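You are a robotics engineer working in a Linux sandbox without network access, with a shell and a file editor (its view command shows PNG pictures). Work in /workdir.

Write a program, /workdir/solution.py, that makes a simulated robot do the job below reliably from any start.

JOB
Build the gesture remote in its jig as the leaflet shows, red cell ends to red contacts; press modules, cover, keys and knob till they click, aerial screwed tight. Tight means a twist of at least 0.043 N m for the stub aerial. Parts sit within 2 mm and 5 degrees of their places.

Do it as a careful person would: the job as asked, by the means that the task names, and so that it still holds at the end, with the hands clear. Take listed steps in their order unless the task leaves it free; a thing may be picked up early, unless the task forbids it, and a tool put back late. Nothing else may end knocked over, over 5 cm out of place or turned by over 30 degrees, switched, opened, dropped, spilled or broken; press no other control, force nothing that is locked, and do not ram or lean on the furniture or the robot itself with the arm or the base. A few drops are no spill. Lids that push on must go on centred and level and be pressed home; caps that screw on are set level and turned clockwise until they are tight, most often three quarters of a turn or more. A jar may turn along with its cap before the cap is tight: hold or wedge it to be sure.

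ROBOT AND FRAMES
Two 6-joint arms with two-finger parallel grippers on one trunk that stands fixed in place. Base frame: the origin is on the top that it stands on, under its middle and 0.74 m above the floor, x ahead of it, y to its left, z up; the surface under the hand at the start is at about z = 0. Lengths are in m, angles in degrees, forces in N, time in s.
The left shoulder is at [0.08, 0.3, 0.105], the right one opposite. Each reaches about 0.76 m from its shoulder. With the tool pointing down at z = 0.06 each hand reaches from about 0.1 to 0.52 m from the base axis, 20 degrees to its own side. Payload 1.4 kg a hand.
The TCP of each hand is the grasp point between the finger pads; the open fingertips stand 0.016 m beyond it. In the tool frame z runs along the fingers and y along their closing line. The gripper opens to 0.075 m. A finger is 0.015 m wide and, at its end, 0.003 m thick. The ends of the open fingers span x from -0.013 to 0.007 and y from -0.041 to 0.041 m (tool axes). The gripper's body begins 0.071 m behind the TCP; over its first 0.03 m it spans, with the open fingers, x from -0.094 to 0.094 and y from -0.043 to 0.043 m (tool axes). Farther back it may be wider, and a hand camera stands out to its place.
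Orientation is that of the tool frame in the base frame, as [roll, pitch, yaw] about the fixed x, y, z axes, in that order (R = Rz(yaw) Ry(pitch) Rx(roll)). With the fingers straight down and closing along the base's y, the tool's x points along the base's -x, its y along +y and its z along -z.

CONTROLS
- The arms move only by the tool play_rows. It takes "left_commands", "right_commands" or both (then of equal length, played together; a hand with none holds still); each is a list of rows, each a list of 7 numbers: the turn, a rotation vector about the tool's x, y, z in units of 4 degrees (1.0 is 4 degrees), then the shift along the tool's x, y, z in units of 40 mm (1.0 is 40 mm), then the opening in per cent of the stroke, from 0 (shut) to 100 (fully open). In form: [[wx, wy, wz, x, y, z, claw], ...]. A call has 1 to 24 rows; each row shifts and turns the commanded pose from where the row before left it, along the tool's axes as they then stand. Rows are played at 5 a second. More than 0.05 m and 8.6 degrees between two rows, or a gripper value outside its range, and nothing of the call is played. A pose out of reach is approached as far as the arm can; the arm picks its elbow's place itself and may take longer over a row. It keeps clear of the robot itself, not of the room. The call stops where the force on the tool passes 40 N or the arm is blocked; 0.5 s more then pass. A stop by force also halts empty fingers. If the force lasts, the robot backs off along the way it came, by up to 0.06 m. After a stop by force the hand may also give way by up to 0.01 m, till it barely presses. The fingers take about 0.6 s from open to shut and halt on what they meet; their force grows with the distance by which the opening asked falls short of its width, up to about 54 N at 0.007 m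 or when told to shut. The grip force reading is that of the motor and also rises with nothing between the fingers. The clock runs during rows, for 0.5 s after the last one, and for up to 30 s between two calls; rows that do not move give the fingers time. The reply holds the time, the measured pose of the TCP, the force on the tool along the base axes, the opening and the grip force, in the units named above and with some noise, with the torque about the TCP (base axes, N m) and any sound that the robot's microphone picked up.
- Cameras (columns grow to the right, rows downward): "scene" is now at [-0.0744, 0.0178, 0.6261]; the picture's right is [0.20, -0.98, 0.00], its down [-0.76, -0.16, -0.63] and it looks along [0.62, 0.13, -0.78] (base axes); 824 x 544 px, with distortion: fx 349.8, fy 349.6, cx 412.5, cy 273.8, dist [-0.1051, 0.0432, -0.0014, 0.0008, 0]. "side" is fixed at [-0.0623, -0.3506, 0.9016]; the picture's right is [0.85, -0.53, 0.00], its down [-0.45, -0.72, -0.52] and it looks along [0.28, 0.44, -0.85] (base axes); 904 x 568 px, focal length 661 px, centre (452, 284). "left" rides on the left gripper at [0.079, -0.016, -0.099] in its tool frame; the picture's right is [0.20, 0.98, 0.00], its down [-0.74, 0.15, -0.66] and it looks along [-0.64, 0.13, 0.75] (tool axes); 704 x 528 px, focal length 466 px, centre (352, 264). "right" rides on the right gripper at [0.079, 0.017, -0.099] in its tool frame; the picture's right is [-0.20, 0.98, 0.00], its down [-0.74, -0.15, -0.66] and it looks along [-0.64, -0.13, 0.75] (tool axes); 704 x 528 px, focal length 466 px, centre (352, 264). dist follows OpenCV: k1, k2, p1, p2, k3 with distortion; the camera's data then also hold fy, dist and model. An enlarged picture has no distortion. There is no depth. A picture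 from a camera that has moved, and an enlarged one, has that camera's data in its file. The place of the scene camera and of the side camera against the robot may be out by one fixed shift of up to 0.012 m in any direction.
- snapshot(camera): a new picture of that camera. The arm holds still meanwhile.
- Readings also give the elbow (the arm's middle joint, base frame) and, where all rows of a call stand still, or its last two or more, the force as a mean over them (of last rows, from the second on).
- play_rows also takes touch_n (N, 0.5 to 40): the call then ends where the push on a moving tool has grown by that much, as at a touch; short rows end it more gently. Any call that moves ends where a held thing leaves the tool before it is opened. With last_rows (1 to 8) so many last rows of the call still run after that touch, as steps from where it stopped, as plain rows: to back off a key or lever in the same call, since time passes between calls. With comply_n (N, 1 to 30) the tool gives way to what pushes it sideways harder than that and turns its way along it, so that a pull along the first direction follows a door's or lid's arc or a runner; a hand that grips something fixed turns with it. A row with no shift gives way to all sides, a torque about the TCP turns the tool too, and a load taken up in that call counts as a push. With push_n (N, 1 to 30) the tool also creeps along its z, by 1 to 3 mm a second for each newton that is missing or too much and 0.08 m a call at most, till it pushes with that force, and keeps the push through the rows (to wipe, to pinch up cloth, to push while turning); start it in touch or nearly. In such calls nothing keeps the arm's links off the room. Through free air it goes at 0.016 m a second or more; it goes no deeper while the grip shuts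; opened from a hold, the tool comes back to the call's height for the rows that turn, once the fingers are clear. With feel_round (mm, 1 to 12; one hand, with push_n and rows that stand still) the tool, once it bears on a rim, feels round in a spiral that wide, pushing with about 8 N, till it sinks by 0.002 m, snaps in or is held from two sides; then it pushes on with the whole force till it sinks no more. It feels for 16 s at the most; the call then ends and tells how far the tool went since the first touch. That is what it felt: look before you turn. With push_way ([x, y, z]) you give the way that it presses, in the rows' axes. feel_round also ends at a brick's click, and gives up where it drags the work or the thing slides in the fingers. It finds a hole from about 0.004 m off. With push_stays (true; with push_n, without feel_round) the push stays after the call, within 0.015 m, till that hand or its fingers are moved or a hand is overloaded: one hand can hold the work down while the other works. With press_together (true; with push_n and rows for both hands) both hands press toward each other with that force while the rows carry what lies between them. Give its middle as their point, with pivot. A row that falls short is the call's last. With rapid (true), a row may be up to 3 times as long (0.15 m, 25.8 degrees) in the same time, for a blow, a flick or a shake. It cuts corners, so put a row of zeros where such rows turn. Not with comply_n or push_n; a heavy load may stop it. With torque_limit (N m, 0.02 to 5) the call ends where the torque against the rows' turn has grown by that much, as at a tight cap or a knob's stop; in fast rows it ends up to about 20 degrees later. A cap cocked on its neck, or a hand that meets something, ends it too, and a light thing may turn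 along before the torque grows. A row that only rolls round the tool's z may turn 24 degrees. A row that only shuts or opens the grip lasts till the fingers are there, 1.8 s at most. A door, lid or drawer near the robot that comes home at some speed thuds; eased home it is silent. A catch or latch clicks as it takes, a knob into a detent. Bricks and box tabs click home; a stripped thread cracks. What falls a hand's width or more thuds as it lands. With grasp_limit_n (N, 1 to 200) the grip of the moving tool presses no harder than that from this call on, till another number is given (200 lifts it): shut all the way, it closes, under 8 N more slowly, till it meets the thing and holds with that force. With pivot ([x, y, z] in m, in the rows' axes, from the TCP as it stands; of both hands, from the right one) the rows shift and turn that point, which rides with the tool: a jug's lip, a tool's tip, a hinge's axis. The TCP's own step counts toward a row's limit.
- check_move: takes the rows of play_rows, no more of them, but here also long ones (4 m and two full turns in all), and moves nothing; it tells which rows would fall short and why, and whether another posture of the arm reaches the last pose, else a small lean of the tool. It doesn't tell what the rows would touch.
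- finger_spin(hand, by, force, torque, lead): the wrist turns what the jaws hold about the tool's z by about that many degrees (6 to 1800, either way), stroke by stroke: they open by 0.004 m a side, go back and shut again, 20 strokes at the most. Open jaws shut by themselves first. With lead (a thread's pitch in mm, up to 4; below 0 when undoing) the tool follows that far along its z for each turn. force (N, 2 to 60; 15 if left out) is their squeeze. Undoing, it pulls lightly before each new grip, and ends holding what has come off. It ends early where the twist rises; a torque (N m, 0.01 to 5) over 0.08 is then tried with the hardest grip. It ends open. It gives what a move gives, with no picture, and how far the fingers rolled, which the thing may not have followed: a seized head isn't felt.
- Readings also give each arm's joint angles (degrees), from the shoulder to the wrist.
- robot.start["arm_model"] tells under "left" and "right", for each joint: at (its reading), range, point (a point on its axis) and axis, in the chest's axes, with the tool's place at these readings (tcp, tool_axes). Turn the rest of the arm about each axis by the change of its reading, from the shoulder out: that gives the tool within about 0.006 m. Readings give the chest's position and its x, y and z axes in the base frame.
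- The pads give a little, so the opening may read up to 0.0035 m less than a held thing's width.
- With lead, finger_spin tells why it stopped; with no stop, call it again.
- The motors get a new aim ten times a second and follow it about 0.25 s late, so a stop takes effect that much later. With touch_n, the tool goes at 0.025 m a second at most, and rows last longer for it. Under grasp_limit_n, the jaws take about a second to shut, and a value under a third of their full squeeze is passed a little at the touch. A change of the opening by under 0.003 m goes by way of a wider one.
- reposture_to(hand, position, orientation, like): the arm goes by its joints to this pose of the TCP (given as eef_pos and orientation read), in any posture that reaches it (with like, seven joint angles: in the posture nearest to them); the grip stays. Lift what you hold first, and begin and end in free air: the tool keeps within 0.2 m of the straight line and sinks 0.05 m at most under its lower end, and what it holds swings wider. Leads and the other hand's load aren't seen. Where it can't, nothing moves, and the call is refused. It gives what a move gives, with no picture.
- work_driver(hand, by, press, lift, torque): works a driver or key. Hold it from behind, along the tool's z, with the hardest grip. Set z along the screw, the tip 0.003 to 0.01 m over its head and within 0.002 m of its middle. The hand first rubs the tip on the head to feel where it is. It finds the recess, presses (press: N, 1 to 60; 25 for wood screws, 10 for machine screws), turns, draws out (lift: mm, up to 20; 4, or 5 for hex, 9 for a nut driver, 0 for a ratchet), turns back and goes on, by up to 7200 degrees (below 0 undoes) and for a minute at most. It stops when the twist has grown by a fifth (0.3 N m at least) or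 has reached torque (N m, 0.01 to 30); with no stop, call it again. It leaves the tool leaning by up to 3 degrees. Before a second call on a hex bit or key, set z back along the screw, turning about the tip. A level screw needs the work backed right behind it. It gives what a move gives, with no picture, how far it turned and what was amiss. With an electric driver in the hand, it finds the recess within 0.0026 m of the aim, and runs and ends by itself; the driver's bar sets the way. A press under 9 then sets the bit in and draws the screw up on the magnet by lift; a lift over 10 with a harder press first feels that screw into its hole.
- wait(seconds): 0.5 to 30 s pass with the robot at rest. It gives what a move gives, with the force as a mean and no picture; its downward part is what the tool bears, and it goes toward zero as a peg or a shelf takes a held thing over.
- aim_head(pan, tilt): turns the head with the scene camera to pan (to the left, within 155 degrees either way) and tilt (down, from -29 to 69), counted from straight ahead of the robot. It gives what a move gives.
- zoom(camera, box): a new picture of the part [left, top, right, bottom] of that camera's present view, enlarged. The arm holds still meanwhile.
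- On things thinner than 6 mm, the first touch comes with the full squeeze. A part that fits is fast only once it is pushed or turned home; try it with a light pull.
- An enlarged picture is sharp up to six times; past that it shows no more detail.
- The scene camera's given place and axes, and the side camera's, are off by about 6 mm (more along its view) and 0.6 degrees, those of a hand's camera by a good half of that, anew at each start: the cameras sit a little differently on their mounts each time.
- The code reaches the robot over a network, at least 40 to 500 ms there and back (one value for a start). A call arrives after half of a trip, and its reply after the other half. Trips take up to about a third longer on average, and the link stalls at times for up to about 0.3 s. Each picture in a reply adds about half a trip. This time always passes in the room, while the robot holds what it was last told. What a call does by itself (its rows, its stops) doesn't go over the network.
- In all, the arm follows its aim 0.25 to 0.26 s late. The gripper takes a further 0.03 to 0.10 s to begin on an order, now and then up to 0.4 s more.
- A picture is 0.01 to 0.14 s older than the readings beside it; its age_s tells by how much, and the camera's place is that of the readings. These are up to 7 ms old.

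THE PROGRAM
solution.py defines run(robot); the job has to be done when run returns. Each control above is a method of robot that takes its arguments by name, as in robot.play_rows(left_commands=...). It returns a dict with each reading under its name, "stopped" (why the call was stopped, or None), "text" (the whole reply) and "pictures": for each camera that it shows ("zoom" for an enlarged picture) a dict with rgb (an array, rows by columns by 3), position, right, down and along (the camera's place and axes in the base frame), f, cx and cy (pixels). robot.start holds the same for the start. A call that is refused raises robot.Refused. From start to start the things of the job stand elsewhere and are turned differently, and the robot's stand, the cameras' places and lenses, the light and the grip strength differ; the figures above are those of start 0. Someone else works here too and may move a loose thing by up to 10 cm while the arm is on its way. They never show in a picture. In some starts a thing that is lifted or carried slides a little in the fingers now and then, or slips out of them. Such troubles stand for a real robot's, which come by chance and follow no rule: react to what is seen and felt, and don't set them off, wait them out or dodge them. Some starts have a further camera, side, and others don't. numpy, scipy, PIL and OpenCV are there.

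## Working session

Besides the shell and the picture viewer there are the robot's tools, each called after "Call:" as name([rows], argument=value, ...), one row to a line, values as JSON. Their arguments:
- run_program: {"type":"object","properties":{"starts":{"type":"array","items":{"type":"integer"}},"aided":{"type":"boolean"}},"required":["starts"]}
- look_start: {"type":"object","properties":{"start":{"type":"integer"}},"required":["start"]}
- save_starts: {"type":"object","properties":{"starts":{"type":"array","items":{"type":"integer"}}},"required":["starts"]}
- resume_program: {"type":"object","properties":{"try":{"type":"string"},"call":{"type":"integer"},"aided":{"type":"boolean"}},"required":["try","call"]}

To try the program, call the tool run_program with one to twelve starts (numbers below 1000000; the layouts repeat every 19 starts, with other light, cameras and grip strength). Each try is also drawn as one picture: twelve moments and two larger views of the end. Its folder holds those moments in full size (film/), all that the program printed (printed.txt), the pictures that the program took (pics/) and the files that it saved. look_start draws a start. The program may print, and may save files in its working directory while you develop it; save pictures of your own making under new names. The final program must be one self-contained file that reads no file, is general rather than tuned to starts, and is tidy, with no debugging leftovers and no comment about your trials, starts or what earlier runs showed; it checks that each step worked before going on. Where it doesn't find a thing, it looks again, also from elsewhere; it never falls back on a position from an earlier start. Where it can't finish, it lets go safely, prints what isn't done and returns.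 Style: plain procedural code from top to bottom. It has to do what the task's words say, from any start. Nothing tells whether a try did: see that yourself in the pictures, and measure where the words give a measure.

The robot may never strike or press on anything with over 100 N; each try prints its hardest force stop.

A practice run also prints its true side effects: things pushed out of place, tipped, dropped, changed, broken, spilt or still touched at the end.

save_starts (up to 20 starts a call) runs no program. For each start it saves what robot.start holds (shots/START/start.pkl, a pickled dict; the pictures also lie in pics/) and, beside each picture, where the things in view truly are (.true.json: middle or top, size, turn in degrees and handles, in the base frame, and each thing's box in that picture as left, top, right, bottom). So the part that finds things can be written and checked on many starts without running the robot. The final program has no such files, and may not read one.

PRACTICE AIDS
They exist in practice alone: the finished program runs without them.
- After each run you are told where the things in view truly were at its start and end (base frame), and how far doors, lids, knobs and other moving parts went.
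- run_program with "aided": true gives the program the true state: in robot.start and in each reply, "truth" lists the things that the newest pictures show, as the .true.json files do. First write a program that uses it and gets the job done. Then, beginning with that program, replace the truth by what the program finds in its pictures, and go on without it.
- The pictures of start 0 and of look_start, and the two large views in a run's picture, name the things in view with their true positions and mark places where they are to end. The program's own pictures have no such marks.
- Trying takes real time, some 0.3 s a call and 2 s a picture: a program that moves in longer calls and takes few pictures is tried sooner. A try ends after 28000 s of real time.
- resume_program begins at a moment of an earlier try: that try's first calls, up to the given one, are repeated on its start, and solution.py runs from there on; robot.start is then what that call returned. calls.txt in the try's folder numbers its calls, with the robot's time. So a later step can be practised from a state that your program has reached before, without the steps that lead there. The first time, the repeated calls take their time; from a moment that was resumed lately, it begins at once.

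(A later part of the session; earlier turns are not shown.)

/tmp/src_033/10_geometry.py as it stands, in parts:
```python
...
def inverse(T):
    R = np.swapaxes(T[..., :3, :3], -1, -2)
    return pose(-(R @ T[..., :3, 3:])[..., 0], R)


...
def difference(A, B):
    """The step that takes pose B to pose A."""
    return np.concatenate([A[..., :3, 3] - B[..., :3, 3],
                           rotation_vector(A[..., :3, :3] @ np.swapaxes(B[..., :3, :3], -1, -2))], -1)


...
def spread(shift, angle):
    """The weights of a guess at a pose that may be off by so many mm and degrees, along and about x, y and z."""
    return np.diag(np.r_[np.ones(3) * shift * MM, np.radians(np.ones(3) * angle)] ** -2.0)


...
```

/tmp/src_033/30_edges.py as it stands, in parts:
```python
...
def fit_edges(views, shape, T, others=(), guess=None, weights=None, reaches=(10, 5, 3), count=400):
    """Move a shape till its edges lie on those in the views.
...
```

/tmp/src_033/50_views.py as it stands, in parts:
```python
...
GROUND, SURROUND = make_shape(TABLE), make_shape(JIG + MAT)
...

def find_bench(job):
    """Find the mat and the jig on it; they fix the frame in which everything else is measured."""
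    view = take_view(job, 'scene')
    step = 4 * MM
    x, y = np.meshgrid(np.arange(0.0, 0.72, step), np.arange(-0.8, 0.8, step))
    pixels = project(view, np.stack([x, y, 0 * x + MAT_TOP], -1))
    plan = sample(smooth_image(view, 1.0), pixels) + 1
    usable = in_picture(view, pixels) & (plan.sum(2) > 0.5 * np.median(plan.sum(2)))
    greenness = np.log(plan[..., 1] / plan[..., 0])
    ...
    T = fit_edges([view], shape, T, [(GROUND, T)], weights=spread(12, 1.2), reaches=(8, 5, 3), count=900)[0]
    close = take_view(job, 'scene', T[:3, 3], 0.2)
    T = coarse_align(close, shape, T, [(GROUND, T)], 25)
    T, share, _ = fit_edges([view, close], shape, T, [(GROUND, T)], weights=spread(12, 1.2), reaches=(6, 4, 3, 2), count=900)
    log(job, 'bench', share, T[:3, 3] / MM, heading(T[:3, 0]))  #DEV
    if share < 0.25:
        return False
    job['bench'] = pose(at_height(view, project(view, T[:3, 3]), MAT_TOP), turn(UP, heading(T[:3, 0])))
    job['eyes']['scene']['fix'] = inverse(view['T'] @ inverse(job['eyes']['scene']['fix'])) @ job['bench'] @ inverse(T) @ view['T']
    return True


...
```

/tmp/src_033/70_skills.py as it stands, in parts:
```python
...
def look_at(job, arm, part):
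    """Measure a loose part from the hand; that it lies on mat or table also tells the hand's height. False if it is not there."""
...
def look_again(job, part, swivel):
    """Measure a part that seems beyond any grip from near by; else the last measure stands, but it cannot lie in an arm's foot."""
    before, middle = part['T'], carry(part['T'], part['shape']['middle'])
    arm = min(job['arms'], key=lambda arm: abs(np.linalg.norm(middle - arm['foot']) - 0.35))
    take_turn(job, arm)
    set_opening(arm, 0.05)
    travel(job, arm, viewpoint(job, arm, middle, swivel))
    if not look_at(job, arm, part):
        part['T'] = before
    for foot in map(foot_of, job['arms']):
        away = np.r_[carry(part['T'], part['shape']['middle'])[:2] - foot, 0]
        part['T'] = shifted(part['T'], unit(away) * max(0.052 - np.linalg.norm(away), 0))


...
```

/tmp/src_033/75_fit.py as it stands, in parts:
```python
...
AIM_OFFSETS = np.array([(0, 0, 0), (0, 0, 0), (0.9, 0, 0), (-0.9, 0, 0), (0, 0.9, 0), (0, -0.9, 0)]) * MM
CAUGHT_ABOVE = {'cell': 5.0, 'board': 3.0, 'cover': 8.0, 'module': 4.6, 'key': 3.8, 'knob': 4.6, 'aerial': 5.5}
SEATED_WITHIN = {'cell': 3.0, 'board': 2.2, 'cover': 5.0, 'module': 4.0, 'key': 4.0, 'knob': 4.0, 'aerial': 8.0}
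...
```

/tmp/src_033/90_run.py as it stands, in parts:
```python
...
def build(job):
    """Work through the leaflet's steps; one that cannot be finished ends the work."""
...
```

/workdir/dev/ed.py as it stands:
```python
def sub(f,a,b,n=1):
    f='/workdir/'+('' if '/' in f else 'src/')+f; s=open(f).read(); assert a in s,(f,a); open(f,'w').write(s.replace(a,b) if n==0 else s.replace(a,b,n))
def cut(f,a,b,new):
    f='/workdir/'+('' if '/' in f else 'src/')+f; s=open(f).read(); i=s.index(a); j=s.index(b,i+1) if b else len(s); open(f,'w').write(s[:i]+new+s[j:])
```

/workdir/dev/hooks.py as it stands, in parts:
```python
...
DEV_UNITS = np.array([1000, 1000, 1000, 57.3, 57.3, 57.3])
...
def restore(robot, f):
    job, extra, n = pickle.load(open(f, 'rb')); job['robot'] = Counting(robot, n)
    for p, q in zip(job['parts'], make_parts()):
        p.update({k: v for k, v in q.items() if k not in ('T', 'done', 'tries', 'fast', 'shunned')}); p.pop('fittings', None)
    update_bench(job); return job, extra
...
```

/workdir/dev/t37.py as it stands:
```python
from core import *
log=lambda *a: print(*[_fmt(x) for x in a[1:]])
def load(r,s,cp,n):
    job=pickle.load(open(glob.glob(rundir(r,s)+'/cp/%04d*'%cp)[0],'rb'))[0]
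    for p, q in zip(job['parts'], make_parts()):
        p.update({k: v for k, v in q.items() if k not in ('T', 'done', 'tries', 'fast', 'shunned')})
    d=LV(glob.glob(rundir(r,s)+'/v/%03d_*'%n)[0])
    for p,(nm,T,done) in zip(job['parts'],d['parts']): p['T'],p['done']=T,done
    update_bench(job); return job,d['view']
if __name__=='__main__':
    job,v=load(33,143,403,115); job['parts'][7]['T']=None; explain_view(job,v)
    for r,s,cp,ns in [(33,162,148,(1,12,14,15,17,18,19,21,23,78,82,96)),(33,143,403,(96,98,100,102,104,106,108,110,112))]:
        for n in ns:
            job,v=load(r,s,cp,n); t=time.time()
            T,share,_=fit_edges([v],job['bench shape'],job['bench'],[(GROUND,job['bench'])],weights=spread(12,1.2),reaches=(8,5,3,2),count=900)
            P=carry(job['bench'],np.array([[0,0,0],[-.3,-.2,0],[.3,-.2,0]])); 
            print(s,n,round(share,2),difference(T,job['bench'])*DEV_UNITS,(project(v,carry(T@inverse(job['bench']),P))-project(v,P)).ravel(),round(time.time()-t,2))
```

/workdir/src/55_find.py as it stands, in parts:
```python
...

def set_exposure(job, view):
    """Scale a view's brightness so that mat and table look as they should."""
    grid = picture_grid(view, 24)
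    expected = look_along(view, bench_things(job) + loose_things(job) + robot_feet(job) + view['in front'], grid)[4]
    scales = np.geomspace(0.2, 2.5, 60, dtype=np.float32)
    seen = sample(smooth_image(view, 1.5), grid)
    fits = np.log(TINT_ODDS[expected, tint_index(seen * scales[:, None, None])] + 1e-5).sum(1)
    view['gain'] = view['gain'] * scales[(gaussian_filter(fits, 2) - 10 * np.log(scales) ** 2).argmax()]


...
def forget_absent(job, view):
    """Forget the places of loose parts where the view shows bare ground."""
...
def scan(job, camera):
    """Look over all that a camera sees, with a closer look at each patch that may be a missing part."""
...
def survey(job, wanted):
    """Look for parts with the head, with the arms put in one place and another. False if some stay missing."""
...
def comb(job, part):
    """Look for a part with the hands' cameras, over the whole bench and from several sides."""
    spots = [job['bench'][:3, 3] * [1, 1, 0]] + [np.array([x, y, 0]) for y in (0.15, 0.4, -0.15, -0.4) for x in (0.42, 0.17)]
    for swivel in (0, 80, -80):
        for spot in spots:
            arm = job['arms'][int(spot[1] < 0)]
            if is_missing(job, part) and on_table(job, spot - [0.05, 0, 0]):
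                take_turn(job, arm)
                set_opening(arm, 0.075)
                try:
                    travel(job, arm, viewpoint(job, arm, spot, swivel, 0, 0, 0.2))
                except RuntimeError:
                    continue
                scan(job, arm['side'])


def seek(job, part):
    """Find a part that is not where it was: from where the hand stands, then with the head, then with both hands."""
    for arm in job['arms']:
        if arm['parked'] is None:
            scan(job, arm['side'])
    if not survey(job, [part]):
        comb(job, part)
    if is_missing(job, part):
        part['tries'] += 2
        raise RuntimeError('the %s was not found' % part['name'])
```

```bash
cd /workdir && python - <<'E'
import sys; sys.path.insert(0,'dev')
from ed import *
sub('src/50_views.py','''    job['eyes']['scene']['fix'] = inverse(view['T'] @ inverse(job['eyes']['scene']['fix'])) @ job['bench'] @ inverse(T) @ view['T']
    return True
''','''    correct_head(job, view, T)
    return True


def locate_head(job, view):
    """Find the head's camera anew by the bench, as its error changes when the head turns."""
    T, share, _ = fit_edges([view], job['bench shape'], job['bench'], [(GROUND, job['bench'])],
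                            weights=spread([10, 10, 1], [0.1, 0.1, 1]), reaches=(8, 5, 3, 2), count=900)
    log(job, 'head', share, difference(T, job['bench']) * DEV_UNITS)  #DEV
    if share > 0.3:
        correct_head(job, view, T)
''')
sub('src/50_views.py','''def find_bench(job):''','''def correct_head(job, view, T):
    """Move the head's camera, and its view, so that the bench that it shows at T is in its known place."""
    true = job['bench'] @ inverse(T) @ view['T']
    job['eyes']['scene']['fix'], view['T'] = job['eyes']['scene']['fix'] @ inverse(view['T']) @ true, true


def find_bench(job):''')
sub('src/55_find.py','''    set_exposure(job, view)
    forget_absent(job, view)
''','''    set_exposure(job, view)
    if camera == 'scene':
        locate_head(job, view)
    forget_absent(job, view)
''')
sub('src/55_find.py','''        for spot in spots:
''','''        for spot in np.roll(spots, -part['tries'], 0):
''')
sub('src/55_find.py','''    """Find a part that is not where it was: from where the hand stands, then with the head, then with both hands."""
    for arm in job['arms']:
        if arm['parked'] is None:
            scan(job, arm['side'])
    if not survey(job, [part]):
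        comb(job, part)
''','''    """Find a part that is not where it was: from where the hand stands, then with the head, then with both hands.

    After several tries the hands now and then go first, in case the head is deceived.
    """
    for arm in job['arms']:
        if arm['parked'] is None:
            scan(job, arm['side'])
    if part['tries'] in (5, 8) or not survey(job, [part]):
        comb(job, part)
''')
sub('src/70_skills.py','''    """Measure a part that seems beyond any grip from near by; else the last measure stands, but it cannot lie in an arm's foot."""''',
'''    """Measure a part that seems beyond any grip from near by. If it is hard to see, the last measure stands for a try or two."""''')
sub('src/70_skills.py','''    if not look_at(job, arm, part):
        part['T'] = before
''','''    if not look_at(job, arm, part):
        if part['tries'] % 3 == 0:
            raise RuntimeError('the %s is not where it was' % part['name'])
        part['T'] = before
''')
E
cat > dev/t38.py <<'E'
from t37 import *
for r,s,cp,ns in [(33,162,148,(1,12,14,78,82,96)),(33,143,403,(96,98,110))]:
    for n in ns:
        job,v=load(r,s,cp,n); T0=v['T'].copy(); import core; core.log=log; locate_head(job,v); locate_head(job,v)
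E
python dev/t38.py; ls runs/033_start162/cp | head -30 | tr '\n' ' '; ls runs/033_start143/cp | tr '\n' ' '; grep -n 'checkpoint' runs/033_start162/log.txt | head -12
```

```text
0082_calibrated.pkl 0096_over_cell.pkl 0114_after_cell.pkl 0130_over_cell.pkl 0148_after_cell.pkl 0168_after_cell.pkl 0177_after_cell.pkl 0190_over_cell.pkl 0208_after_cell.pkl 0229_after_cell.pkl 0233_after_cell.pkl 0237_after_cell.pkl 0256_after_cell.pkl 0264_after_cell.pkl 0268_after_cell.pkl 0305_after_cell.pkl 0309_after_cell.pkl 0315_after_cell.pkl 0319_after_cell.pkl 0339_after_cell.pkl 0343_after_cell.pkl 0373_after_cell.pkl 0377_after_cell.pkl 0380_after_cell.pkl 0383_after_cell.pkl 0401_over_cell.pkl 0416_after_cell.pkl 0423_after_cell.pkl 0438_after_cell.pkl 0442_after_cell.pkl 0080_calibrated.pkl 0100_after_cell.pkl 0123_after_cell.pkl 0137_over_cell.pkl 0154_after_cell.pkl 0173_over_cell.pkl 0190_after_cell.pkl 0205_over_cell.pkl 0223_after_cell.pkl 0237_over_board.pkl 0254_after_board.pkl 0276_after_screen_module.pkl 0297_after_screen_module.pkl 0329_after_screen_module.pkl 0344_over_tilt_module.pkl 0367_after_tilt_module.pkl 0385_over_radio_module.pkl 0403_after_radio_module.pkl 0450_after_buzzer.pkl 0453_after_buzzer.pkl 0455_after_buzzer.pkl 0457_after_buzzer.pkl 0460_after_buzzer.pkl 0462_after_buzzer.pkl 0474_over_screen_module.pkl 0491_after_screen_module.pkl 0493_after_buzzer.pkl 0496_after_buzzer.pkl 0498_after_buzzer.pkl 0500_after_buzzer.pkl 0503_after_buzzer.pkl 0505_after_buzzer.pkl 111:  159   38 checkpoint 82 calibrated
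124:  185   39 checkpoint 96 over cell
153:  204   40 checkpoint 114 after cell
166:  237   41 checkpoint 130 over cell
194:  259   43 checkpoint 148 after cell
216:  288   47 checkpoint 168 after cell
223:  308   47 checkpoint 177 after cell
236:  331   48 checkpoint 190 over cell
265:  351   51 checkpoint 208 after cell
292:  390   62 checkpoint 229 after cell
299:  396   63 checkpoint 233 after cell
306:  400   64 checkpoint 237 after cellTraceback (most recent call last):
  File "/workdir/dev/t38.py", line 4, in <module>
    job,v=load(r,s,cp,n); T0=v['T'].copy(); import core; core.log=log; locate_head(job,v); locate_head(job,v)
                                                                       ~~~~~~~~~~~^^^^^^^
  File "/workdir/src/50_views.py", line 118, in locate_head
    log(job, 'head', share, difference(T, job['bench']) * DEV_UNITS)  #DEV
    ~~~^^^^^^^^^^^^^^^^^^^^^^^^^^^^^^^^^^^^^^^^^^^^^^^^^^^^^^^^^^^^^
  File "/workdir/dev/t37.py", line 2, in <lambda>
    log=lambda *a: print(*[_fmt(x) for x in a[1:]])
                           ^^^^
NameError: name '_fmt' is not defined
```

```bash
cd /workdir && for s in 140 142 146 149 150 151; do echo == $s; ./lg 33 $s 400 'ERR|NOT YET|shove|gone' | cut -c1-150; done; echo; ./lg 33 140 900 | grep -B40 'did not go in' | grep -v 'sink\|locate\|remote' | cut -c1-150
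```

```text
== 140
  494   65 ERR 322 the screen module did not go in 
== 142
  248   40 ERR 168 the fingers did not get round the cell 
  682   73 plan yellow key right 4.90 shove [37.6 -13.7 0.0] 0.07 [448.7 -503.1 21.0]
  697   73 shoved [42.5 -16.4 -0.8]
  699   74 ERR 508 the yellow key was cornered 
  781   85 plan green key right 5.84 shove [-17.4 -98.5 0.0] 0.07 [215.9 -358.5 33.6]
  802   85 shoved [-20.3 -109.1 -0.9]
  804   86 ERR 569 the green key was cornered 
  804   91 plan green key right 5.67 shove [-17.4 -98.5 0.0] 0.07 [223.9 -371.8 33.6]
  826   91 shoved [-21.1 -108.7 -2.0]
  828   92 ERR 583 the green key was cornered 
  842   98 plan green key right 7.18 shove [-20.0 -34.6 0.0] 0.07 [235.1 -378.7 31.5]
  862   99 shoved [-22.6 -41.3 1.8]
  864   99 ERR 603 the green key was cornered 
  871  100 ERR 606 the red key is not where it was 
 1134  118 ERR 803 a pose is out of reach 
== 146
  332   44 ERR 203 the screen module is not where it was 
  787   72 plan white key right 6.00 shove [-65.8 -23.9 0.0] 0.07 [274.5 -352.4 37.2]
  806   72 shoved [-70.0 -22.5 -0.6]
  808   73 ERR 546 the white key was cornered 
  813   78 plan white key right 6.09 shove [65.8 -23.9 0.0] 0.07 [228.0 -417.0 21.0]
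  835   79 shoved [71.7 -25.6 -0.6]
  837   79 ERR 560 the white key was cornered 
  857   82 ERR 574 the fingers missed the white key 
== 149
  368   45 plan screen module right 7.12 shove [-17.4 -98.5 0.0] 0.07 [231.6 -253.8 33.1]
  391   46 shoved [-18.3 -110.2 0.5]
  394   46 ERR 200 the screen module was cornered 
 1257   85 NOT YET aerial fast False off inf
 1260   86 NOT YET aerial fast False off inf
 1264   87 ERR 712 the aerial is not where it was 
== 150
  219   39 NOT YET cell fast False off 7.10
  268   41 NOT YET cell fast False off 5.89
  523   65 ERR 364 the tilt module slipped from the fingers 
  638   73 ERR 452 the buzzer lies awkwardly in the fingers 
 1394  101 NOT YET aerial fast True off inf
== 151
  228   40 ERR 127 the cell slipped from the fingers 
  579   64 ERR 372 no way to grip the blue key 

  452   61 aimed 4.46 3.00
  457   61 over screen module [-0.0 -0.4 8.2]
  459   61 lowered screen module [1.0 -0.3 5.6]
  460   62 in hand screen module 0.34 [0.2 0.0 -0.2 0.2 0.2 0.0] w 48.90 [33.8 34.5 11.7 33.9 5.3 25.8 18.1 27.7]
  460   62 aimed 4.57 3.20
  467   63 in hand screen module 0.31 [0.2 -0.0 -0.2 0.0 0.2 0.1] w 48.90 [31.3 31.9 15.6 13.8 18.3 28.4 7.6 23.2]
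  467   63 aimed 4.69 3.31
  472   63 over screen module [-0.1 0.2 8.3]
  474   63 lowered screen module [2.2 0.7 6.0]
  475   64 in hand screen module 0.31 [0.0 0.1 -0.0 0.0 -0.1 -0.0] w 48.90 [31.1 30.6 12.6 23.6 10.4 26.8 17.9 22.0]
  475   64 aimed 4.72 3.29
  482   65 in hand screen module 0.32 [0.1 -0.1 -0.1 0.1 0.0 -0.0] w 48.90 [32.5 33.2 13.0 15.5 8.8 26.1 18.0 21.2]
  482   65 aimed 4.77 3.34
  489   65 over screen module [1.4 -0.5 7.3]
  491   65 lowered screen module [2.3 -0.9 5.6]
  494   65 ERR 322 the screen module did not go in 
```

```bash
cd /workdir && ./lg 33 142 900 'green key|yellow key|shoved' | grep -v 'checkpoint' | cut -c1-170 | head -50; echo; ./lg 33 149 900 | awk '$1>1150' | grep -v 'sink\|locate\|remote\|checkpoint' | cut -c1-170 | head -60;  echo; ./lg 33 150 900 | awk '$1>1380' | grep -v 'sink\|locate\|checkpoint' | cut -c1-170 | head -20
```

```text
   12    4 found yellow key [431.9 -481.7 6.2] 0.43 0.43 0.81
   12   12 found green key [197.1 -349.2 6.1] 0.25 0.56 0.67
  676   69 plan yellow key right 1.48 True tilt 0.43 345.08 97.40  
  682   69 look yellow key (0.67 0.86) [1.7 -1.5 -1.2] 94.60 -3.35
  682   73 plan yellow key right 4.90 shove [37.6 -13.7 0.0] 0.07 [448.7 -503.1 21.0]
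  689   73 look yellow key (0.70 0.84) [-1.7 0.1 -0.7] 87.28 -0.63
  697   73 shoved [42.5 -16.4 -0.8]
  699   74 look yellow key (0.72 0.90) [-18.1 13.5 0.4] 91.82 0.54
  699   74 ERR 508 the yellow key was cornered 
  699   74 plan yellow key right 21.83 False tilt 1.82 55.77 18.25  (to [360.0 -295.0 26.0] 90.00)
  703   75 look yellow key (0.67 0.84) [0.4 0.6 0.8] 91.92 0.76
  703   75 plan yellow key right 21.53 False tilt 1.93 0.45 0.42  (to [360.0 -295.0 26.0] 90.00)
  722   76 in hand yellow key 0.36 [0.1 0.0 -0.3 1.0 -4.1 0.7] w 11.60 [35.7 38.7 38.2 36.5 38.9 36.4 40.2 37.0]
  729   76 look yellow key (0.63 0.85) [0.9 1.6 -3.4] 91.39 15.83
  729   77 plan yellow key right 8.85 False tilt 41.39 7.76 97.58  (to [240.0 -55.0 26.0] 15.00)
  736   77 look yellow key (0.49 0.56) [-2.0 -0.5 0.4] 90.39 18.54
  736   78 plan yellow key right 8.26 False tilt 40.39 0.98 1.28  (to [240.0 -55.0 26.0] 15.00)
  756   78 in hand yellow key 0.77 [-0.3 -0.1 -1.2 0.0 0.4 0.3] w 14.80 []
  763   78 look yellow key (0.69 0.91) [0.2 0.8 -2.4] 1.08 17.70
  763   79 plan green key none [197.0 -349.1 6.2] 0.25
  776   79 look green key (0.73 0.66) [0.1 -1.6 -1.4] 0.16 -1.37
  776   80 plan green key right 11.66 True tilt 30.10 68.97 44.44  
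  781   80 look green key (0.62 0.86) [2.6 -0.2 -1.1] 0.47 -1.14
  781   85 plan green key right 5.84 shove [-17.4 -98.5 0.0] 0.07 [215.9 -358.5 33.6]
  790   85 look green key (0.65 0.82) [-1.1 -0.8 0.6] 0.29 0.66
  802   85 shoved [-20.3 -109.1 -0.9]
  804   86 outline green key 0.09
  804   86 look green key None None None None
  804   86 ERR 569 the green key was cornered 
  804   86 found green key [200.5 -369.3 5.5] 0.43 0.66 0.83
  804   91 plan green key right 5.67 shove [-17.4 -98.5 0.0] 0.07 [223.9 -371.8 33.6]
  814   91 look green key (0.64 0.81) [0.7 -2.2 -0.9] 0.28 -0.87
  826   91 shoved [-21.1 -108.7 -2.0]
  828   92 outline green key 0.14
  828   92 look green key None None None None
  828   92 ERR 583 the green key was cornered 
  838   93 found green key [200.3 -395.2 6.1] 0.23 0.66 0.72
  838   93 plan green key none [200.2 -395.1 6.2] 0.23
  842   93 look green key (0.76 0.55) [1.5 -2.5 -1.4] 0.26 -1.39
  842   98 plan green key right 7.18 shove [-20.0 -34.6 0.0] 0.07 [235.1 -378.7 31.5]
  854   99 look green key (0.70 0.76) [-1.3 1.0 -1.2] 1.32 -1.31
  862   99 shoved [-22.6 -41.3 1.8]
  864   99 outline green key 0.07
  864   99 look green key None None None None
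  864   99 ERR 603 the green key was cornered 
  950  105 plan yellow key right 0.41 True tilt 1.08 156.92 1.50  
  955  105 look yellow key (0.76 0.92) [0.6 3.1 -1.7] 0.71 16.37
  955  105 plan yellow key right 0.09 True tilt 0.71 2.03 0.54  
  974  106 in hand yellow key 0.53 [0.9 -0.1 0.3 -0.3 0.7 0.0] w 14.60 []
  981  106 in hand yellow key 0.49 [0.3 0.1 -0.5 -0.0 -0.3 0.1] w 14.60 []

 1153   82   reply 651 stopped in row 2 (left hand): the force on the tool changed by as much as was asked; the commanded pose now li  F [0.2 1.0 1.5] [-0.9 -0.7 -1.4]
 1157   83 look aerial (0.74 0.61) [3.9 -0.0 0.0] 0.46 0.48
 1157   83 plan aerial right 1.11 True tilt 9.54 561.09 138.21  
 1176   84 look aerial (0.78 0.57) [-0.5 2.0 0.2] 0.31 0.18
 1176   84 plan aerial right 0.34 True tilt 9.70 3.23 1.67  
 1188   84 grip 13.00 11.80 [-0.7 0.4 -0.7] gap 5.00
 1194   84 in hand aerial 0.77 [1.5 0.1 -0.3 -0.4 0.2 0.2] w 11.70 []
 1194   84 aimed 0.86 0.54
 1204   85 in hand aerial 0.66 [0.1 0.0 -0.0 0.2 -0.5 0.1] w 11.70 []
 1204   85 aimed 0.96 0.42
 1211   85 over aerial [0.5 -0.1 8.9]
 1213   85 lowered aerial [-3.1 -1.1 4.2]
 1216   85 pushed 4 [-2.3 -1.5 5.3] False
 1234   85 spin [32.1 23.7 81.5 68.3 -6.2 -40.4] twist 0.03 idle 0.05 0.05 True [-0.3 0.9 0.5]
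 1252   85 spin [32.1 23.9 81.1 68.7 -6.1 -40.2] twist 0.04 idle 0.04 0.04 False [-0.5 0.4 0.7]
 1257   85 placed aerial [14.8 12.5 10.6] 0.08 [0.1 0.3 0.0 0.3 -0.3 -0.1] off 0.37
 1257   85 NOT YET aerial fast False off inf
 1260   86 placed aerial [14.7 8.1 7.8] 0.07 [-0.0 0.9 -0.0 1.4 -0.7 -0.0] off 1.39
 1260   86 NOT YET aerial fast False off inf
 1260   86 plan aerial right 0.38 True tilt 11.52 10.21 1.40  
 1264   87 outline aerial 0.11
 1264   87 look aerial None None None None
 1264   87 ERR 712 the aerial is not where it was 
 1277   88 found aerial [293.8 -282.7 24.5] 92.26 0.87 0.91
 1277   88 plan aerial right 11.11 False tilt 42.27 471.94 50.50  (to [345.0 -220.0 58.5] 0.00)
 1288   89 look aerial (0.67 0.86) [0.8 0.2 0.1] 92.95 17.79
 1288   90 plan aerial right 10.40 False tilt 42.95 1.66 0.75  (to [345.0 -220.0 58.5] 0.00)
 1299   90 grip 12.50 10.80 [0.7 -0.9 0.4] gap 5.00
 1308   90 in hand aerial 0.81 [-0.5 0.2 0.0 -0.1 0.0 -0.1] w 10.80 []
 1317   90 look aerial (0.76 0.61) [0.1 -0.2 0.2] 0.33 19.11
 1317   90 plan aerial right 0.81 True tilt 9.67 34.68 65.60  
 1324   91 look aerial (0.87 0.64) [0.7 3.0 -0.8] 0.23 17.26
 1324   91 plan aerial right 0.35 True tilt 10.18 4.08 1.69  
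 1336   91 grip 13.00 11.80 [0.2 0.1 -1.3] gap 5.00
 1345   91 in hand aerial 0.75 [-0.4 -0.0 0.8 -0.1 -0.4 -0.0] w 11.80 []
 1345   91 aimed 0.86 0.39
 1353   92 in hand aerial 0.69 [-0.0 0.1 0.0 -0.2 0.3 -0.0] w 11.80 []
 1353   92 aimed 0.93 0.27
 1358   92 over aerial [-0.1 -0.4 9.8]
 1360   92 lowered aerial [-0.6 -0.4 1.8]
 1362   92 pushed 4 [-0.5 -0.4 1.9] False
 1380   92 spin [31.9 24.0 82.2 67.6 -6.4 -40.8] twist 0.04 idle 0.04 0.04 True [-1.5 -0.1 -0.3]
 1399   92 spin [31.8 24.2 81.6 67.5 -6.4 -40.8] twist 0.06 idle 0.04 0.04 True [1.3 1.2 0.9]
 1418   92 spin [31.8 24.2 81.7 67.8 -6.4 -40.7] twist 0.07 idle 0.07 0.04 True [0.1 0.3 0.8]
 1437   92 spin [31.7 24.1 82.2 67.2 -6.5 -40.5] twist 0.05 idle 0.06 0.05 True [0.3 0.1 -0.8]
 1456   92 spin [31.9 24.1 82.0 67.5 -6.3 -40.7] twist 0.04 idle 0.03 0.04 True [-0.4 0.7 0.0]
 1474   92 spin [31.9 24.2 82.4 67.7 -6.3 -40.7] twist 0.08 idle 0.03 0.04 True [-2.5 -1.3 -2.4]
 1490   92 spin [31.8 24.1 81.9 67.6 -6.7 -41.9] twist 0.06 idle 0.07 0.04 True [0.3 0.7 0.0]
 1509   92 spin [31.9 24.1 81.7 67.9 -6.5 -40.7] twist 0.07 idle 0.06 0.05 True [-0.9 1.1 1.0]
 1524   92 spin [31.8 24.2 81.8 67.8 -6.4 -41.9] twist 0.07 idle 0.10 0.06 True [0.4 -0.3 0.2]
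 1542   92 spin [31.8 24.2 81.9 67.7 -6.5 -41.1] twist 0.05 idle 0.04 0.05 True [-0.6 -0.1 -0.2]
 1560   92 spin [31.8 24.0 81.6 67.3 -6.4 -40.6] twist 0.06 idle -0.02 0.04 True [2.0 1.5 2.5]
 1579   92 spin [31.8 24.1 82.4 67.3 -6.4 -40.5] twist 0.03 idle 0.04 0.04 True [-1.0 -0.5 -1.3]
 1594   92 spin [31.9 24.2 81.8 67.7 -6.5 -41.8] twist 0.06 idle 0.07 0.04 True [0.1 0.7 0.4]
 1613   92 spin [31.9 24.1 82.2 67.4 -6.1 -40.7] twist 0.21 idle 0.03 0.04 True [-0.3 -0.3 -0.7]
 1631   92 spin [31.8 24.2 82.0 67.7 -6.6 -40.9] twist 0.22 idle 0.04 0.04 True [-0.7 0.3 -0.4]
 1631   93 gap under 0.68 [0.1 0.5 -1.6 0.0 0.4 0.4]
 1637   93 placed aerial [86.0 61.3 57.6] 0.57 [-0.7 0.3 -0.9 1.6 0.2 4.4] off 2.20
 1637   93 DONE aerial fast True off 2.20
 1648   93 END 902 [] MB 237

 1389  100 spin [35.8 26.3 79.8 70.8 -3.0 -51.8] twist 0.18 idle 0.03 0.05 True [-0.2 0.2 -0.7]
 1389  100 remote 0.45 [-0.1 0.3 -0.2 0.1 -0.1 -0.2]
 1389  100 gap under 0.43 [-1.1 1.3 -4.9 -1.2 1.7 0.3]
 1394  100 remote 0.23 [0.2 0.0 -0.2 -0.0 -0.0 0.0]
 1394  101 placed aerial [38.7 36.4 32.1] 0.20 [-2.3 -1.4 -0.1 -0.7 2.2 0.9] off 2.69
 1394  101 NOT YET aerial fast True off inf
 1398  101 remote 0.58 [0.0 0.1 -0.2 -0.0 0.1 -0.1]
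 1398  101 placed aerial [117.4 106.4 106.1] 0.81 [-0.7 0.1 -0.3 0.5 2.1 -1.3] off 2.07
 1398  101 DONE aerial fast True off 2.07
 1423  101 spin [27.4 28.5 76.1 71.3 -1.4 30.7] twist 0.20 idle 0.04 0.04 True [-0.0 -0.1 -0.1]
 1437  101 spin [27.2 28.5 76.1 71.3 -1.6 30.6] twist 0.18 idle 0.03 0.03 True [0.2 -0.4 -0.1]
 1437  102 remote 0.54 [-0.2 -0.0 -0.1 0.0 0.1 0.2]
 1437  102 gap under 0.81 [-0.2 -0.3 0.3 0.1 1.4 -0.0]
 1442  102 remote 0.69 [0.0 0.1 -0.0 0.1 0.0 0.0]
 1442  102 placed aerial [117.4 102.9 103.3] 0.85 [-0.1 -0.1 0.1 0.0 -0.1 0.5] off 0.25
 1442  102 DONE aerial fast True off 0.25
 1451  102 END 1006 [] MB 237
```

```bash
cd /workdir && for d in runs/02[5-9]_start* runs/03[0-3]_start*; do [ -f $d/log.txt ] && awk -v d=$d '/lowered aerial/{s=$5" "$6" "$7; getline; t=$0; n=0; while ((getline line)>0) { if (line ~ /pushed|felt/) t=t" | "line; if (line ~ /spin/) n++; if (line ~ /DONE|NOT YET|ERR|lowered/) break }; gsub(/ +/," ",t); split(line,a," "); print substr(d,6), s, "::", substr(t,9,90), n, a[3]}' $d/log.txt; done | cut -c1-170
```

```text
025_start78 [-1.0 0.2 1.2] ::  pushed 4 [-1.2 -0.2 1.0] False 15 DONE
025_start80 [-1.3 -1.3 1.9] :: 8 pushed 4 [-1.5 -1.1 2.1] False 15 DONE
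025_start84 [0.8 0.4 2.2] :: 1 pushed 4 [0.7 0.4 1.1] False 15 DONE
025_start85 [0.6 0.4 2.3] ::  pushed 4 [0.7 0.5 2.4] False 17 DONE
025_start87 [-0.5 -1.1 1.0] :: pushed 4 [-0.6 -1.1 0.9] False 15 DONE
025_start89 [-0.5 -0.1 1.2] ::  pushed 4 [-0.5 -0.1 1.1] False 15 DONE
025_start90 [-0.7 -0.7 2.4] ::  pushed 4 [-0.7 -0.8 2.5] False 15 DONE
025_start92 [-0.2 -0.1 0.9] :: 8 pushed 4 [-0.3 0.2 0.9] False 15 DONE
025_start94 [-0.9 -0.7 2.8] ::  pushed 4 [-0.9 -0.9 2.1] False 15 DONE
027_start100 [-2.4 1.6 6.2] :: 9 reply 1196 {'the left tool went since the first touch': [-0.0002, 0.0002, 0.0]} F [-2.7  0 lowered
027_start101 [0.2 0.4 1.0] :: 5 pushed 4 [0.3 0.2 0.8] False 15 DONE
027_start106 [-0.0 -0.2 2.2] ::  pushed 4 [0.1 0.5 2.2] False 15 DONE
027_start107 [-0.9 -0.4 2.0] :: 3 pushed 4 [-1.1 0.1 0.7] False 15 DONE
027_start110 [0.2 -1.3 2.9] :: pushed 4 [0.2 -1.4 2.9] False 15 DONE
027_start112 [-0.3 -0.3 2.3] ::  pushed 4 [-0.3 -0.4 1.9] False 16 DONE
027_start95 [0.2 1.2 1.6] ::  pushed 4 [0.3 1.3 1.7] False 15 DONE
027_start96 [0.3 0.8 2.8] :: 5 pushed 4 [0.1 0.5 2.6] False 15 DONE
027_start98 [0.4 0.4 1.7] ::  pushed 4 [0.5 0.1 1.1] False 16 DONE
032_start115 [-0.1 -0.7 2.9] :: 1 pushed 4 [-0.0 -0.7 2.5] False 16 DONE
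032_start116 [0.4 0.9 2.4] ::  pushed 4 [0.6 0.9 1.9] False 15 DONE
032_start117 [-0.1 -0.4 2.8] :: 5 pushed 4 [-0.2 -0.5 2.7] False 15 DONE
032_start118 [0.6 -0.7 1.1] ::  pushed 4 [0.7 -0.8 0.9] False 15 DONE
032_start120 [-0.7 -1.6 3.3] :: 1 pushed 4 [-1.0 -1.1 1.7] False 15 DONE
032_start121 [-0.3 0.3 2.2] :: 6 pushed 4 [-0.4 0.3 0.9] False 15 DONE
032_start122 [-0.2 -0.3 2.6] ::  pushed 4 [-0.0 -0.2 1.5] False 15 DONE
032_start125 [-0.6 0.3 2.9] ::  pushed 4 [-0.7 0.4 2.9] False 15 DONE
032_start126 [-1.1 -0.6 3.0] :: 5 pushed 4 [-1.1 -0.6 3.0] False 15 DONE
032_start128 [-0.6 -0.2 2.2] :: 7 pushed 4 [-0.8 -0.0 2.2] False 16 DONE
032_start130 [-0.6 -0.3 2.4] :: 3 pushed 4 [-0.4 -0.6 2.4] False 15 DONE
033_start133 [-0.3 0.9 1.9] ::  pushed 4 [-0.5 0.7 1.9] False 16 DONE
033_start136 [-0.4 -0.2 3.0] ::  pushed 4 [-0.4 -0.2 2.9] False 15 DONE
033_start138 [-0.1 0.2 1.2] ::  pushed 4 [-0.0 -0.0 1.4] False 15 DONE
033_start140 [-1.9 2.2 7.6] :: 1 reply 889 {'the left tool went since the first touch': [0.0018, -0.0009, -0.0052]} F [1. 15 DONE
033_start142 [-0.2 0.1 2.0] :: 9 pushed 4 [-0.1 0.5 2.0] False 15 DONE
033_start146 [-0.8 -0.3 3.0] ::  pushed 4 [-0.7 -0.3 3.0] False 15 DONE
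033_start148 [-1.7 -1.6 4.1] ::  pushed 4 [-1.3 -1.4 4.5] False 17 DONE
033_start149 [-3.1 -1.1 4.2] ::  pushed 4 [-2.3 -1.5 5.3] False 2 NOT
033_start149 [-0.6 -0.4 1.8] ::  pushed 4 [-0.5 -0.4 1.9] False 15 DONE
033_start150 [-0.1 0.4 1.9] ::  pushed 4 [-0.2 0.2 0.5] False 15 NOT
033_start151 [0.3 0.0 2.4] ::  pushed 4 [0.5 0.3 2.3] False 15 DONE
```

```bash
cd /workdir && ./lg 33 146 900 'white key|shoved|grip ' | awk '$1<20 || $1>760' | grep -v 'checkpoint' | cut -c1-170 | head -36; echo; ./lg 33 151 900 'blue key' | grep -v 'checkpoint' | cut -c1-170 | head -14; ./lg 33 142 900 | awk '$1>1110 && $1<1160' | grep -v 'sink\|locate\|remote\|checkpoint' | cut -c1-150
```

```text
   13   15 found white key [258.1 -385.5 7.9] 88.43 0.65 0.85
  782   66 plan white key none [258.0 -385.3 8.1] 88.43
  787   67 look white key (0.48 0.81) [-6.2 0.4 4.4] 96.39 4.11
  787   72 plan white key right 6.00 shove [-65.8 -23.9 0.0] 0.07 [274.5 -352.4 37.2]
  796   72 look white key (0.68 0.96) [1.1 3.3 -5.8] 89.82 -1.20
  806   72 shoved [-70.0 -22.5 -0.6]
  808   73 look white key (0.79 0.92) [21.0 16.3 0.3] 90.91 0.26
  808   73 ERR 546 the white key was cornered 
  808   73 plan white key none [216.9 -386.6 8.1] 90.91
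  813   74 look white key (0.55 0.94) [4.9 0.8 -1.0] 83.54 -1.57
  813   78 plan white key right 6.09 shove [65.8 -23.9 0.0] 0.07 [228.0 -417.0 21.0]
  825   79 look white key (0.71 0.93) [-3.7 0.0 -2.6] 88.21 -2.14
  835   79 shoved [71.7 -25.6 -0.6]
  837   79 outline white key 0.04
  837   79 look white key None None None None
  837   79 ERR 560 the white key was cornered 
  837   80 found white key [245.2 -387.7 9.2] 91.28 0.76 0.88
  837   80 plan white key right 10.48 False tilt 31.28 74.36 55.29  (to [345.0 -205.0 25.4] 10.00)
  844   81 look white key (0.68 0.79) [-1.1 5.6 14.4] 92.09 14.30
  844   82 plan white key right 8.19 False tilt 32.10 15.55 0.94  (to [345.0 -205.0 26.0] 15.00)
  854   82 grip 16.00 0.00 [0.2 2.9 1.1] gap 5.00
  857   82 ERR 574 the fingers missed the white key 
  857   82 plan white key right 10.68 False tilt 44.38 6.76 17.19  (to [345.0 -205.0 26.0] 15.00)
  861   83 look white key (0.78 0.95) [5.1 -5.5 -15.7] 91.33 2.37
  861   83 plan white key right 10.40 False tilt 31.33 14.43 18.46  (to [345.0 -205.0 25.4] 10.00)
  871   83 grip 16.00 14.90 [0.2 0.1 -1.0] gap 2.50
  882   84 in hand white key 0.61 [2.4 -0.1 -1.5 0.2 0.1 -0.2] w 14.90 []
  889   84 look white key (0.85 0.67) [3.0 -1.3 -2.5] 0.40 16.55
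  889   84 plan white key right 0.58 True tilt 0.40 5.54 58.66  
  895   85 look white key (0.81 0.92) [1.4 -1.7 -1.7] 0.29 16.32
  895   85 plan white key right 0.11 True tilt 0.29 1.74 2.03  
  903   85 grip 16.00 14.90 [0.3 -0.8 -1.1] gap 5.00
  909   85 in hand white key 0.70 [0.9 -0.0 -0.3 0.1 0.0 -0.1] w 14.90 []
  916   86 in hand white key 0.69 [0.1 0.0 -0.2 -0.1 0.0 -0.0] w 14.90 []
  921   86 over white key [0.1 0.3 9.2]
  923   86 lowered white key [0.4 -0.5 2.1]

   15    3 found blue key [289.3 -60.6 24.1] 0.17 0.79 0.97
  560   63 plan blue key left 1.20 True tilt 9.89 642.47 171.34  
  579   64 look blue key (0.51 0.82) [-4.8 -6.8 -7.6] 91.40 8.43
  579   64 ERR 372 no way to grip the blue key 
  579   65 plan blue key none [284.4 -67.3 16.5] 91.40
  599   65 look blue key (0.56 0.99) [5.2 7.4 5.9] 0.10 16.28
  599   65 plan blue key left 1.33 True tilt 10.02 643.97 145.49  
  619   66 look blue key (0.57 0.79) [-0.5 -2.9 -2.2] 1.13 15.67
  619   66 plan blue key left 0.58 True tilt 11.13 3.79 5.49  
  636   66 in hand blue key 0.60 [3.0 0.0 -1.5 0.3 2.0 -0.1] w 14.80 []
  644   67 in hand blue key 0.62 [0.8 -0.2 -1.0 -0.1 0.1 -0.1] w 14.80 []
  647   67 over blue key [-0.1 -0.1 9.6]
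  649   67 lowered blue key [-0.0 0.6 1.8]
  657   67 placed blue key [115.9 111.6 65.8] 0.67 [-0.4 -0.1 1.1 -0.0 0.2 0.1] off 0.41
 1113  117 placed knob [119.4 113.5 113.2] 0.72 [0.1 0.0 1.4 -0.1 0.4 0.0] off 0.64
 1113  117 DONE knob fast True off 0.64
 1113  117 plan aerial right 2.07 True tilt 19.96 837.14 126.38  
 1132  117 look aerial (0.79 0.78) [-0.9 -0.3 1.4] 0.26 19.37
 1132  118 plan aerial right 1.32 True tilt 20.08 4.17 1.88  
 1134  118 ERR 803 a pose is out of reach 
 1134  118 plan aerial right 1.79 True tilt 20.26 3.29 75.14  
 1140  118 look aerial (0.79 0.81) [2.2 -1.7 1.4] 0.73 19.39
 1140  118 plan aerial right 1.35 True tilt 20.73 2.38 1.55  
 1149  118 grip 13.00 12.00 [-1.2 0.8 -1.4] gap 5.00
 1156  119 in hand aerial 0.59 [3.1 0.1 -1.3 -0.4 0.1 0.3] w 11.80 []
 1156  119 aimed 3.01 0.46
```

```bash
cd /workdir && rm -rf runs/*/pics && python - <<'E'
import sys; sys.path.insert(0,'dev')
from ed import *
sub('src/75_fit.py',"'knob': 4.6, 'aerial': 5.5}","'knob': 4.6, 'aerial': 3.7}")
E
cat > dev/x_go.py <<'E'
def run(robot):
    f, steps = ('033_start162/cp/0237_after_cell.pkl', 7) if robot.start['time'] < 600 else ('033_start143/cp/0403_after_radio_module.pkl', 4)
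    job, _ = restore(robot, '/workdir/runs/' + f)
    global MOST_STEPS
    MOST_STEPS = steps
    try:
        build(job)
    except RuntimeError as e:
        print('Stopped', e)
    print([p['name'] for p in job['parts'] if p['done']])
E
python build.py dev/x_go.py
```

```text
2604 lines
```

Call:
resume_program(try="033_start162", call=237)

```text
start 162: the program ran to its end; ended at 880 s after 242 calls; force stops 0; side effects: none; picture: runs/034_start162/film.png
truly, at the start (base frame, m): red-tipped cell middle [0.28, -0.213, 0.025], turned 131.0 degrees; red-tipped cell middle [0.287, 0.189, 0.025], turned 126.0 degrees; red-tipped cell middle [0.113, 0.306, 0.007], turned -105.0 degrees; main board middle [0.44, 0.175, 0.043], turned -90.0 degrees; tilt module middle [0.142, -0.062, 0.006], turned -25.0 degrees; screen module middle [0.177, -0.173, 0.009], turned 148.0 degrees; radio module middle [0.5, 0.006, 0.025], turned 148.0 degrees; buzzer middle [0.319, 0.282, 0.025], turned 118.0 degrees; remote cover middle [0.433, -0.294, 0.036], turned 7.0 degrees; blue key cap middle [0.215, -0.018, 0.024], turned -26.0 degrees; purple key cap middle [0.348, -0.429, 0.006], turned 78.0 degrees; yellow key cap middle [0.211, -0.362, 0.024], turned 82.0 degrees; green key cap middle [0.346, -0.173, 0.024], turned 113.0 degrees; red key cap middle [0.218, -0.12, 0.024], turned 124.0 degrees; white key cap middle [0.217, -0.268, 0.024], turned -47.0 degrees; speed knob middle [0.165, 0.209, 0.008], turned 134.0 degrees
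truly, at the end (base frame, m): red-tipped cell middle [0.379, -0.04, 0.028], turned -90.0 degrees; red-tipped cell middle [0.35, -0.039, 0.028], turned 90.0 degrees; red-tipped cell middle [0.322, -0.04, 0.028], turned -90.0 degrees; main board middle [0.351, -0.039, 0.052], turned -90.0 degrees; tilt module middle [0.142, -0.062, 0.006], turned -25.0 degrees; screen module middle [0.177, -0.173, 0.009], turned 148.0 degrees; radio module middle [0.5, 0.006, 0.025], turned 148.0 degrees; buzzer middle [0.319, 0.282, 0.025], turned 118.0 degrees; remote cover middle [0.433, -0.294, 0.036], turned 7.0 degrees; blue key cap middle [0.215, -0.018, 0.024], turned -26.0 degrees; purple key cap middle [0.348, -0.429, 0.006], turned 78.0 degrees; yellow key cap middle [0.211, -0.362, 0.024], turned 82.0 degrees; green key cap middle [0.346, -0.173, 0.024], turned 113.0 degrees; red key cap middle [0.218, -0.12, 0.024], turned 124.0 degrees; white key cap middle [0.217, -0.268, 0.024], turned -47.0 degrees; speed knob middle [0.162, 0.203, 0.008], turned 135.0 degrees
Trying again: the left hand did not get through.
Trying again: the cell was cornered.
Trying again: the left hand did not get through.
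Trying again: the cell was cornered.
['cell', 'cell', 'cell', 'board']
```

Call:
resume_program(try="033_start143", call=403)

```text
start 143: the program ran to its end; ended at 1117 s after 214 calls; force stops 0; side effects: none; picture: runs/035_start143/film.png
truly, at the start (base frame, m): red-tipped cell middle [0.28, -0.213, 0.025], turned 131.0 degrees; red-tipped cell middle [0.287, 0.189, 0.025], turned 126.0 degrees; red-tipped cell middle [0.113, 0.306, 0.007], turned -105.0 degrees; main board middle [0.44, 0.175, 0.043], turned -90.0 degrees; tilt module middle [0.142, -0.062, 0.006], turned -25.0 degrees; screen module middle [0.177, -0.173, 0.009], turned 148.0 degrees; radio module middle [0.5, 0.006, 0.025], turned 148.0 degrees; buzzer middle [0.319, 0.282, 0.025], turned 118.0 degrees; remote cover middle [0.433, -0.294, 0.036], turned 7.0 degrees; blue key cap middle [0.215, -0.018, 0.024], turned -26.0 degrees; purple key cap middle [0.348, -0.429, 0.006], turned 78.0 degrees; yellow key cap middle [0.211, -0.362, 0.024], turned 82.0 degrees; green key cap middle [0.346, -0.173, 0.024], turned 113.0 degrees; red key cap middle [0.218, -0.12, 0.024], turned 124.0 degrees; white key cap middle [0.217, -0.268, 0.024], turned -47.0 degrees; speed knob middle [0.165, 0.209, 0.008], turned 134.0 degrees
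truly, at the end (base frame, m): red-tipped cell middle [0.351, -0.039, 0.028], turned 90.0 degrees; red-tipped cell middle [0.322, -0.039, 0.028], turned -90.0 degrees; main board middle [0.351, -0.04, 0.052], turned -90.0 degrees; tilt module middle [0.381, 0.005, 0.045], turned 91.0 degrees; screen module middle [0.379, -0.04, 0.046], turned 90.0 degrees; radio module middle [0.381, -0.083, 0.045], turned 90.0 degrees; buzzer middle [0.331, -0.007, 0.046], turned -179.0 degrees; remote cover middle [0.349, -0.041, 0.054], turned -90.0 degrees; blue key cap middle [0.215, -0.018, 0.024], turned -25.0 degrees; purple key cap middle [0.348, -0.429, 0.006], turned 78.0 degrees; yellow key cap middle [0.211, -0.362, 0.024], turned 82.0 degrees; green key cap middle [0.346, -0.173, 0.024], turned 113.0 degrees; red key cap middle [0.218, -0.12, 0.024], turned 124.0 degrees; white key cap middle [0.217, -0.268, 0.024], turned -46.0 degrees; speed knob middle [0.165, 0.209, 0.008], turned 134.0 degrees; stub aerial middle [0.275, 0.255, 0.059], turned -92.0 degrees
Trying again: the cover is not where it was.
['cell', 'cell', 'cell', 'board', 'screen module', 'tilt module', 'radio module', 'buzzer']
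```

```bash
cd /workdir; ./lg 35 143 400 | grep -v 'sink\|locate\|remote\|checkpoint\|head' | cut -c1-170 | tail -60
```

```text
  878   11 over buzzer [0.5 0.4 6.1]
  880   11 lowered buzzer [-0.3 0.6 0.1]
  883   11   reply 479  {'heard': 'snap'} F [1.1 -1.2 6.4] [-0.7 1.3 -0.3]
  883   11 pushed 7 [-0.6 0.3 -1.4] True
  883   11 release gap 3.00
  886   11 placed buzzer [81.6 70.6 69.6] 0.60 [0.4 -0.2 -0.4 -0.1 0.2 0.8] off 0.54
  886   11 DONE buzzer fast True off 0.54
  886   11 plan screen module right 1.35 True tilt 10.10 718.80 156.09  
  905   12 look screen module (0.67 0.81) [-0.3 1.8 0.5] 0.73 0.43
  905   12 plan screen module right 0.35 True tilt 10.50 2.34 0.83  
  915   12 grip 28.00 27.00 [0.8 0.8 -0.7] gap 5.00
  923   12 in hand screen module 0.46 [0.8 0.0 -0.7 0.6 -0.3 -0.1] w 27.00 []
  923   12 aimed 1.39 0.65
  932   13 in hand screen module 0.44 [0.2 0.1 -0.3 -0.0 -0.1 -0.1] w 27.00 [43.7 43.3 43.9 34.3 18.0 29.9 18.2 8.5]
  932   13 aimed 1.60 0.66
  937   13 over screen module [-0.1 0.1 6.2]
  939   13 lowered screen module [-0.4 -0.2 1.2]
  941   13   reply 514  {'heard': 'snap'} F [0.2 -0.3 0.0] [-1.1 0.4 7.5]
  941   13 pushed 7 [0.1 -0.5 -0.6] True
  941   13 release gap 2.00
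  944   14 placed screen module [80.1 74.1 56.3] 0.47 [-0.2 0.1 0.1 0.0 1.1 0.1] off 0.27
  944   14 DONE screen module fast True off 0.27
  944   14 plan cover right 1.05 True tilt 10.18 239.56 7.32  
  950   14 look cover None None None None
  950   14 ERR 521 the cover is not where it was 
  969   17 found cover [363.5 -294.9 35.9] 0.06 0.83 0.86
  969   18 plan cover right 1.42 True tilt 10.06 512.40 162.89  
  984   18 look cover (0.80 0.89) [0.4 -1.0 -2.6] 0.73 14.78
  984   18 plan cover right 0.65 True tilt 10.73 1.77 0.88  
  993   18 grip 60.00 59.30 [-0.8 0.0 -0.6] gap 5.00
 1002   18 in hand cover 0.74 [1.2 0.4 0.8 -0.1 -0.2 0.7] w 59.30 []
 1002   18 aimed 1.33 0.71
 1012   19 in hand cover 0.73 [-0.0 -0.0 -0.0 0.0 0.0 -0.0] w 59.30 []
 1012   19 aimed 1.30 0.71
 1018   19 over cover [-0.8 -0.4 4.2]
 1019   19 lowered cover [-0.6 -0.5 3.5]
 1022   19 pushed 7 [-0.2 -0.4 3.5] False
 1024   19 pushed 11 [0.0 -0.2 2.9] False
 1026   19 pushed 16 [-0.3 0.1 2.0] False
 1026   19 release gap 5.00
 1030   19 placed cover [79.6 112.8 112.6] 0.76 [-1.0 -0.4 3.5 -0.3 -1.2 -0.1] off 1.68
 1046   19 pressed 10 [0.4 -0.1 3.5] False
 1048   19 pressed 15 [0.3 -0.2 2.7] False
 1050   19 pressed 20 [0.2 -0.3 2.1] False
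 1053   19 pressed 24 [-0.3 -0.4 0.9] False
 1055   19 pressed 27 [-1.5 -0.9 -1.5] False
 1059   19 placed cover [106.2 102.3 101.7] 0.66 [-0.1 -0.1 2.7 0.1 -1.9 0.1] off 2.64
 1074   19 pressed 10 [-0.9 -0.2 2.9] False
 1077   19 pressed 15 [-0.3 -0.7 1.7] False
 1079   19 pressed 20 [-0.3 -0.8 1.2] False
 1081   19 pressed 24 [-0.8 -0.4 0.6] False
 1084   19 pressed 27 [-1.7 -1.4 -1.9] False
 1088   20 placed cover [86.0 102.5 103.0] 0.67 [-0.7 -0.6 3.5 -0.1 -1.6 -0.2] off 3.06
 1103   20 pressed 10 [-0.1 0.4 3.3] False
 1105   20 pressed 15 [-0.3 0.3 2.5] False
 1108   20 pressed 20 [-0.5 0.6 2.1] False
 1110   20 pressed 24 [-1.1 0.4 1.0] False
 1113   20 pressed 27 [-2.0 -0.5 -1.4] False
 1117   20 placed cover [110.7 104.0 103.9] 0.70 [0.5 -0.9 2.3 0.0 -2.1 0.2] off 3.06
 1117   20 NOT YET cover fast False off 3.06
```

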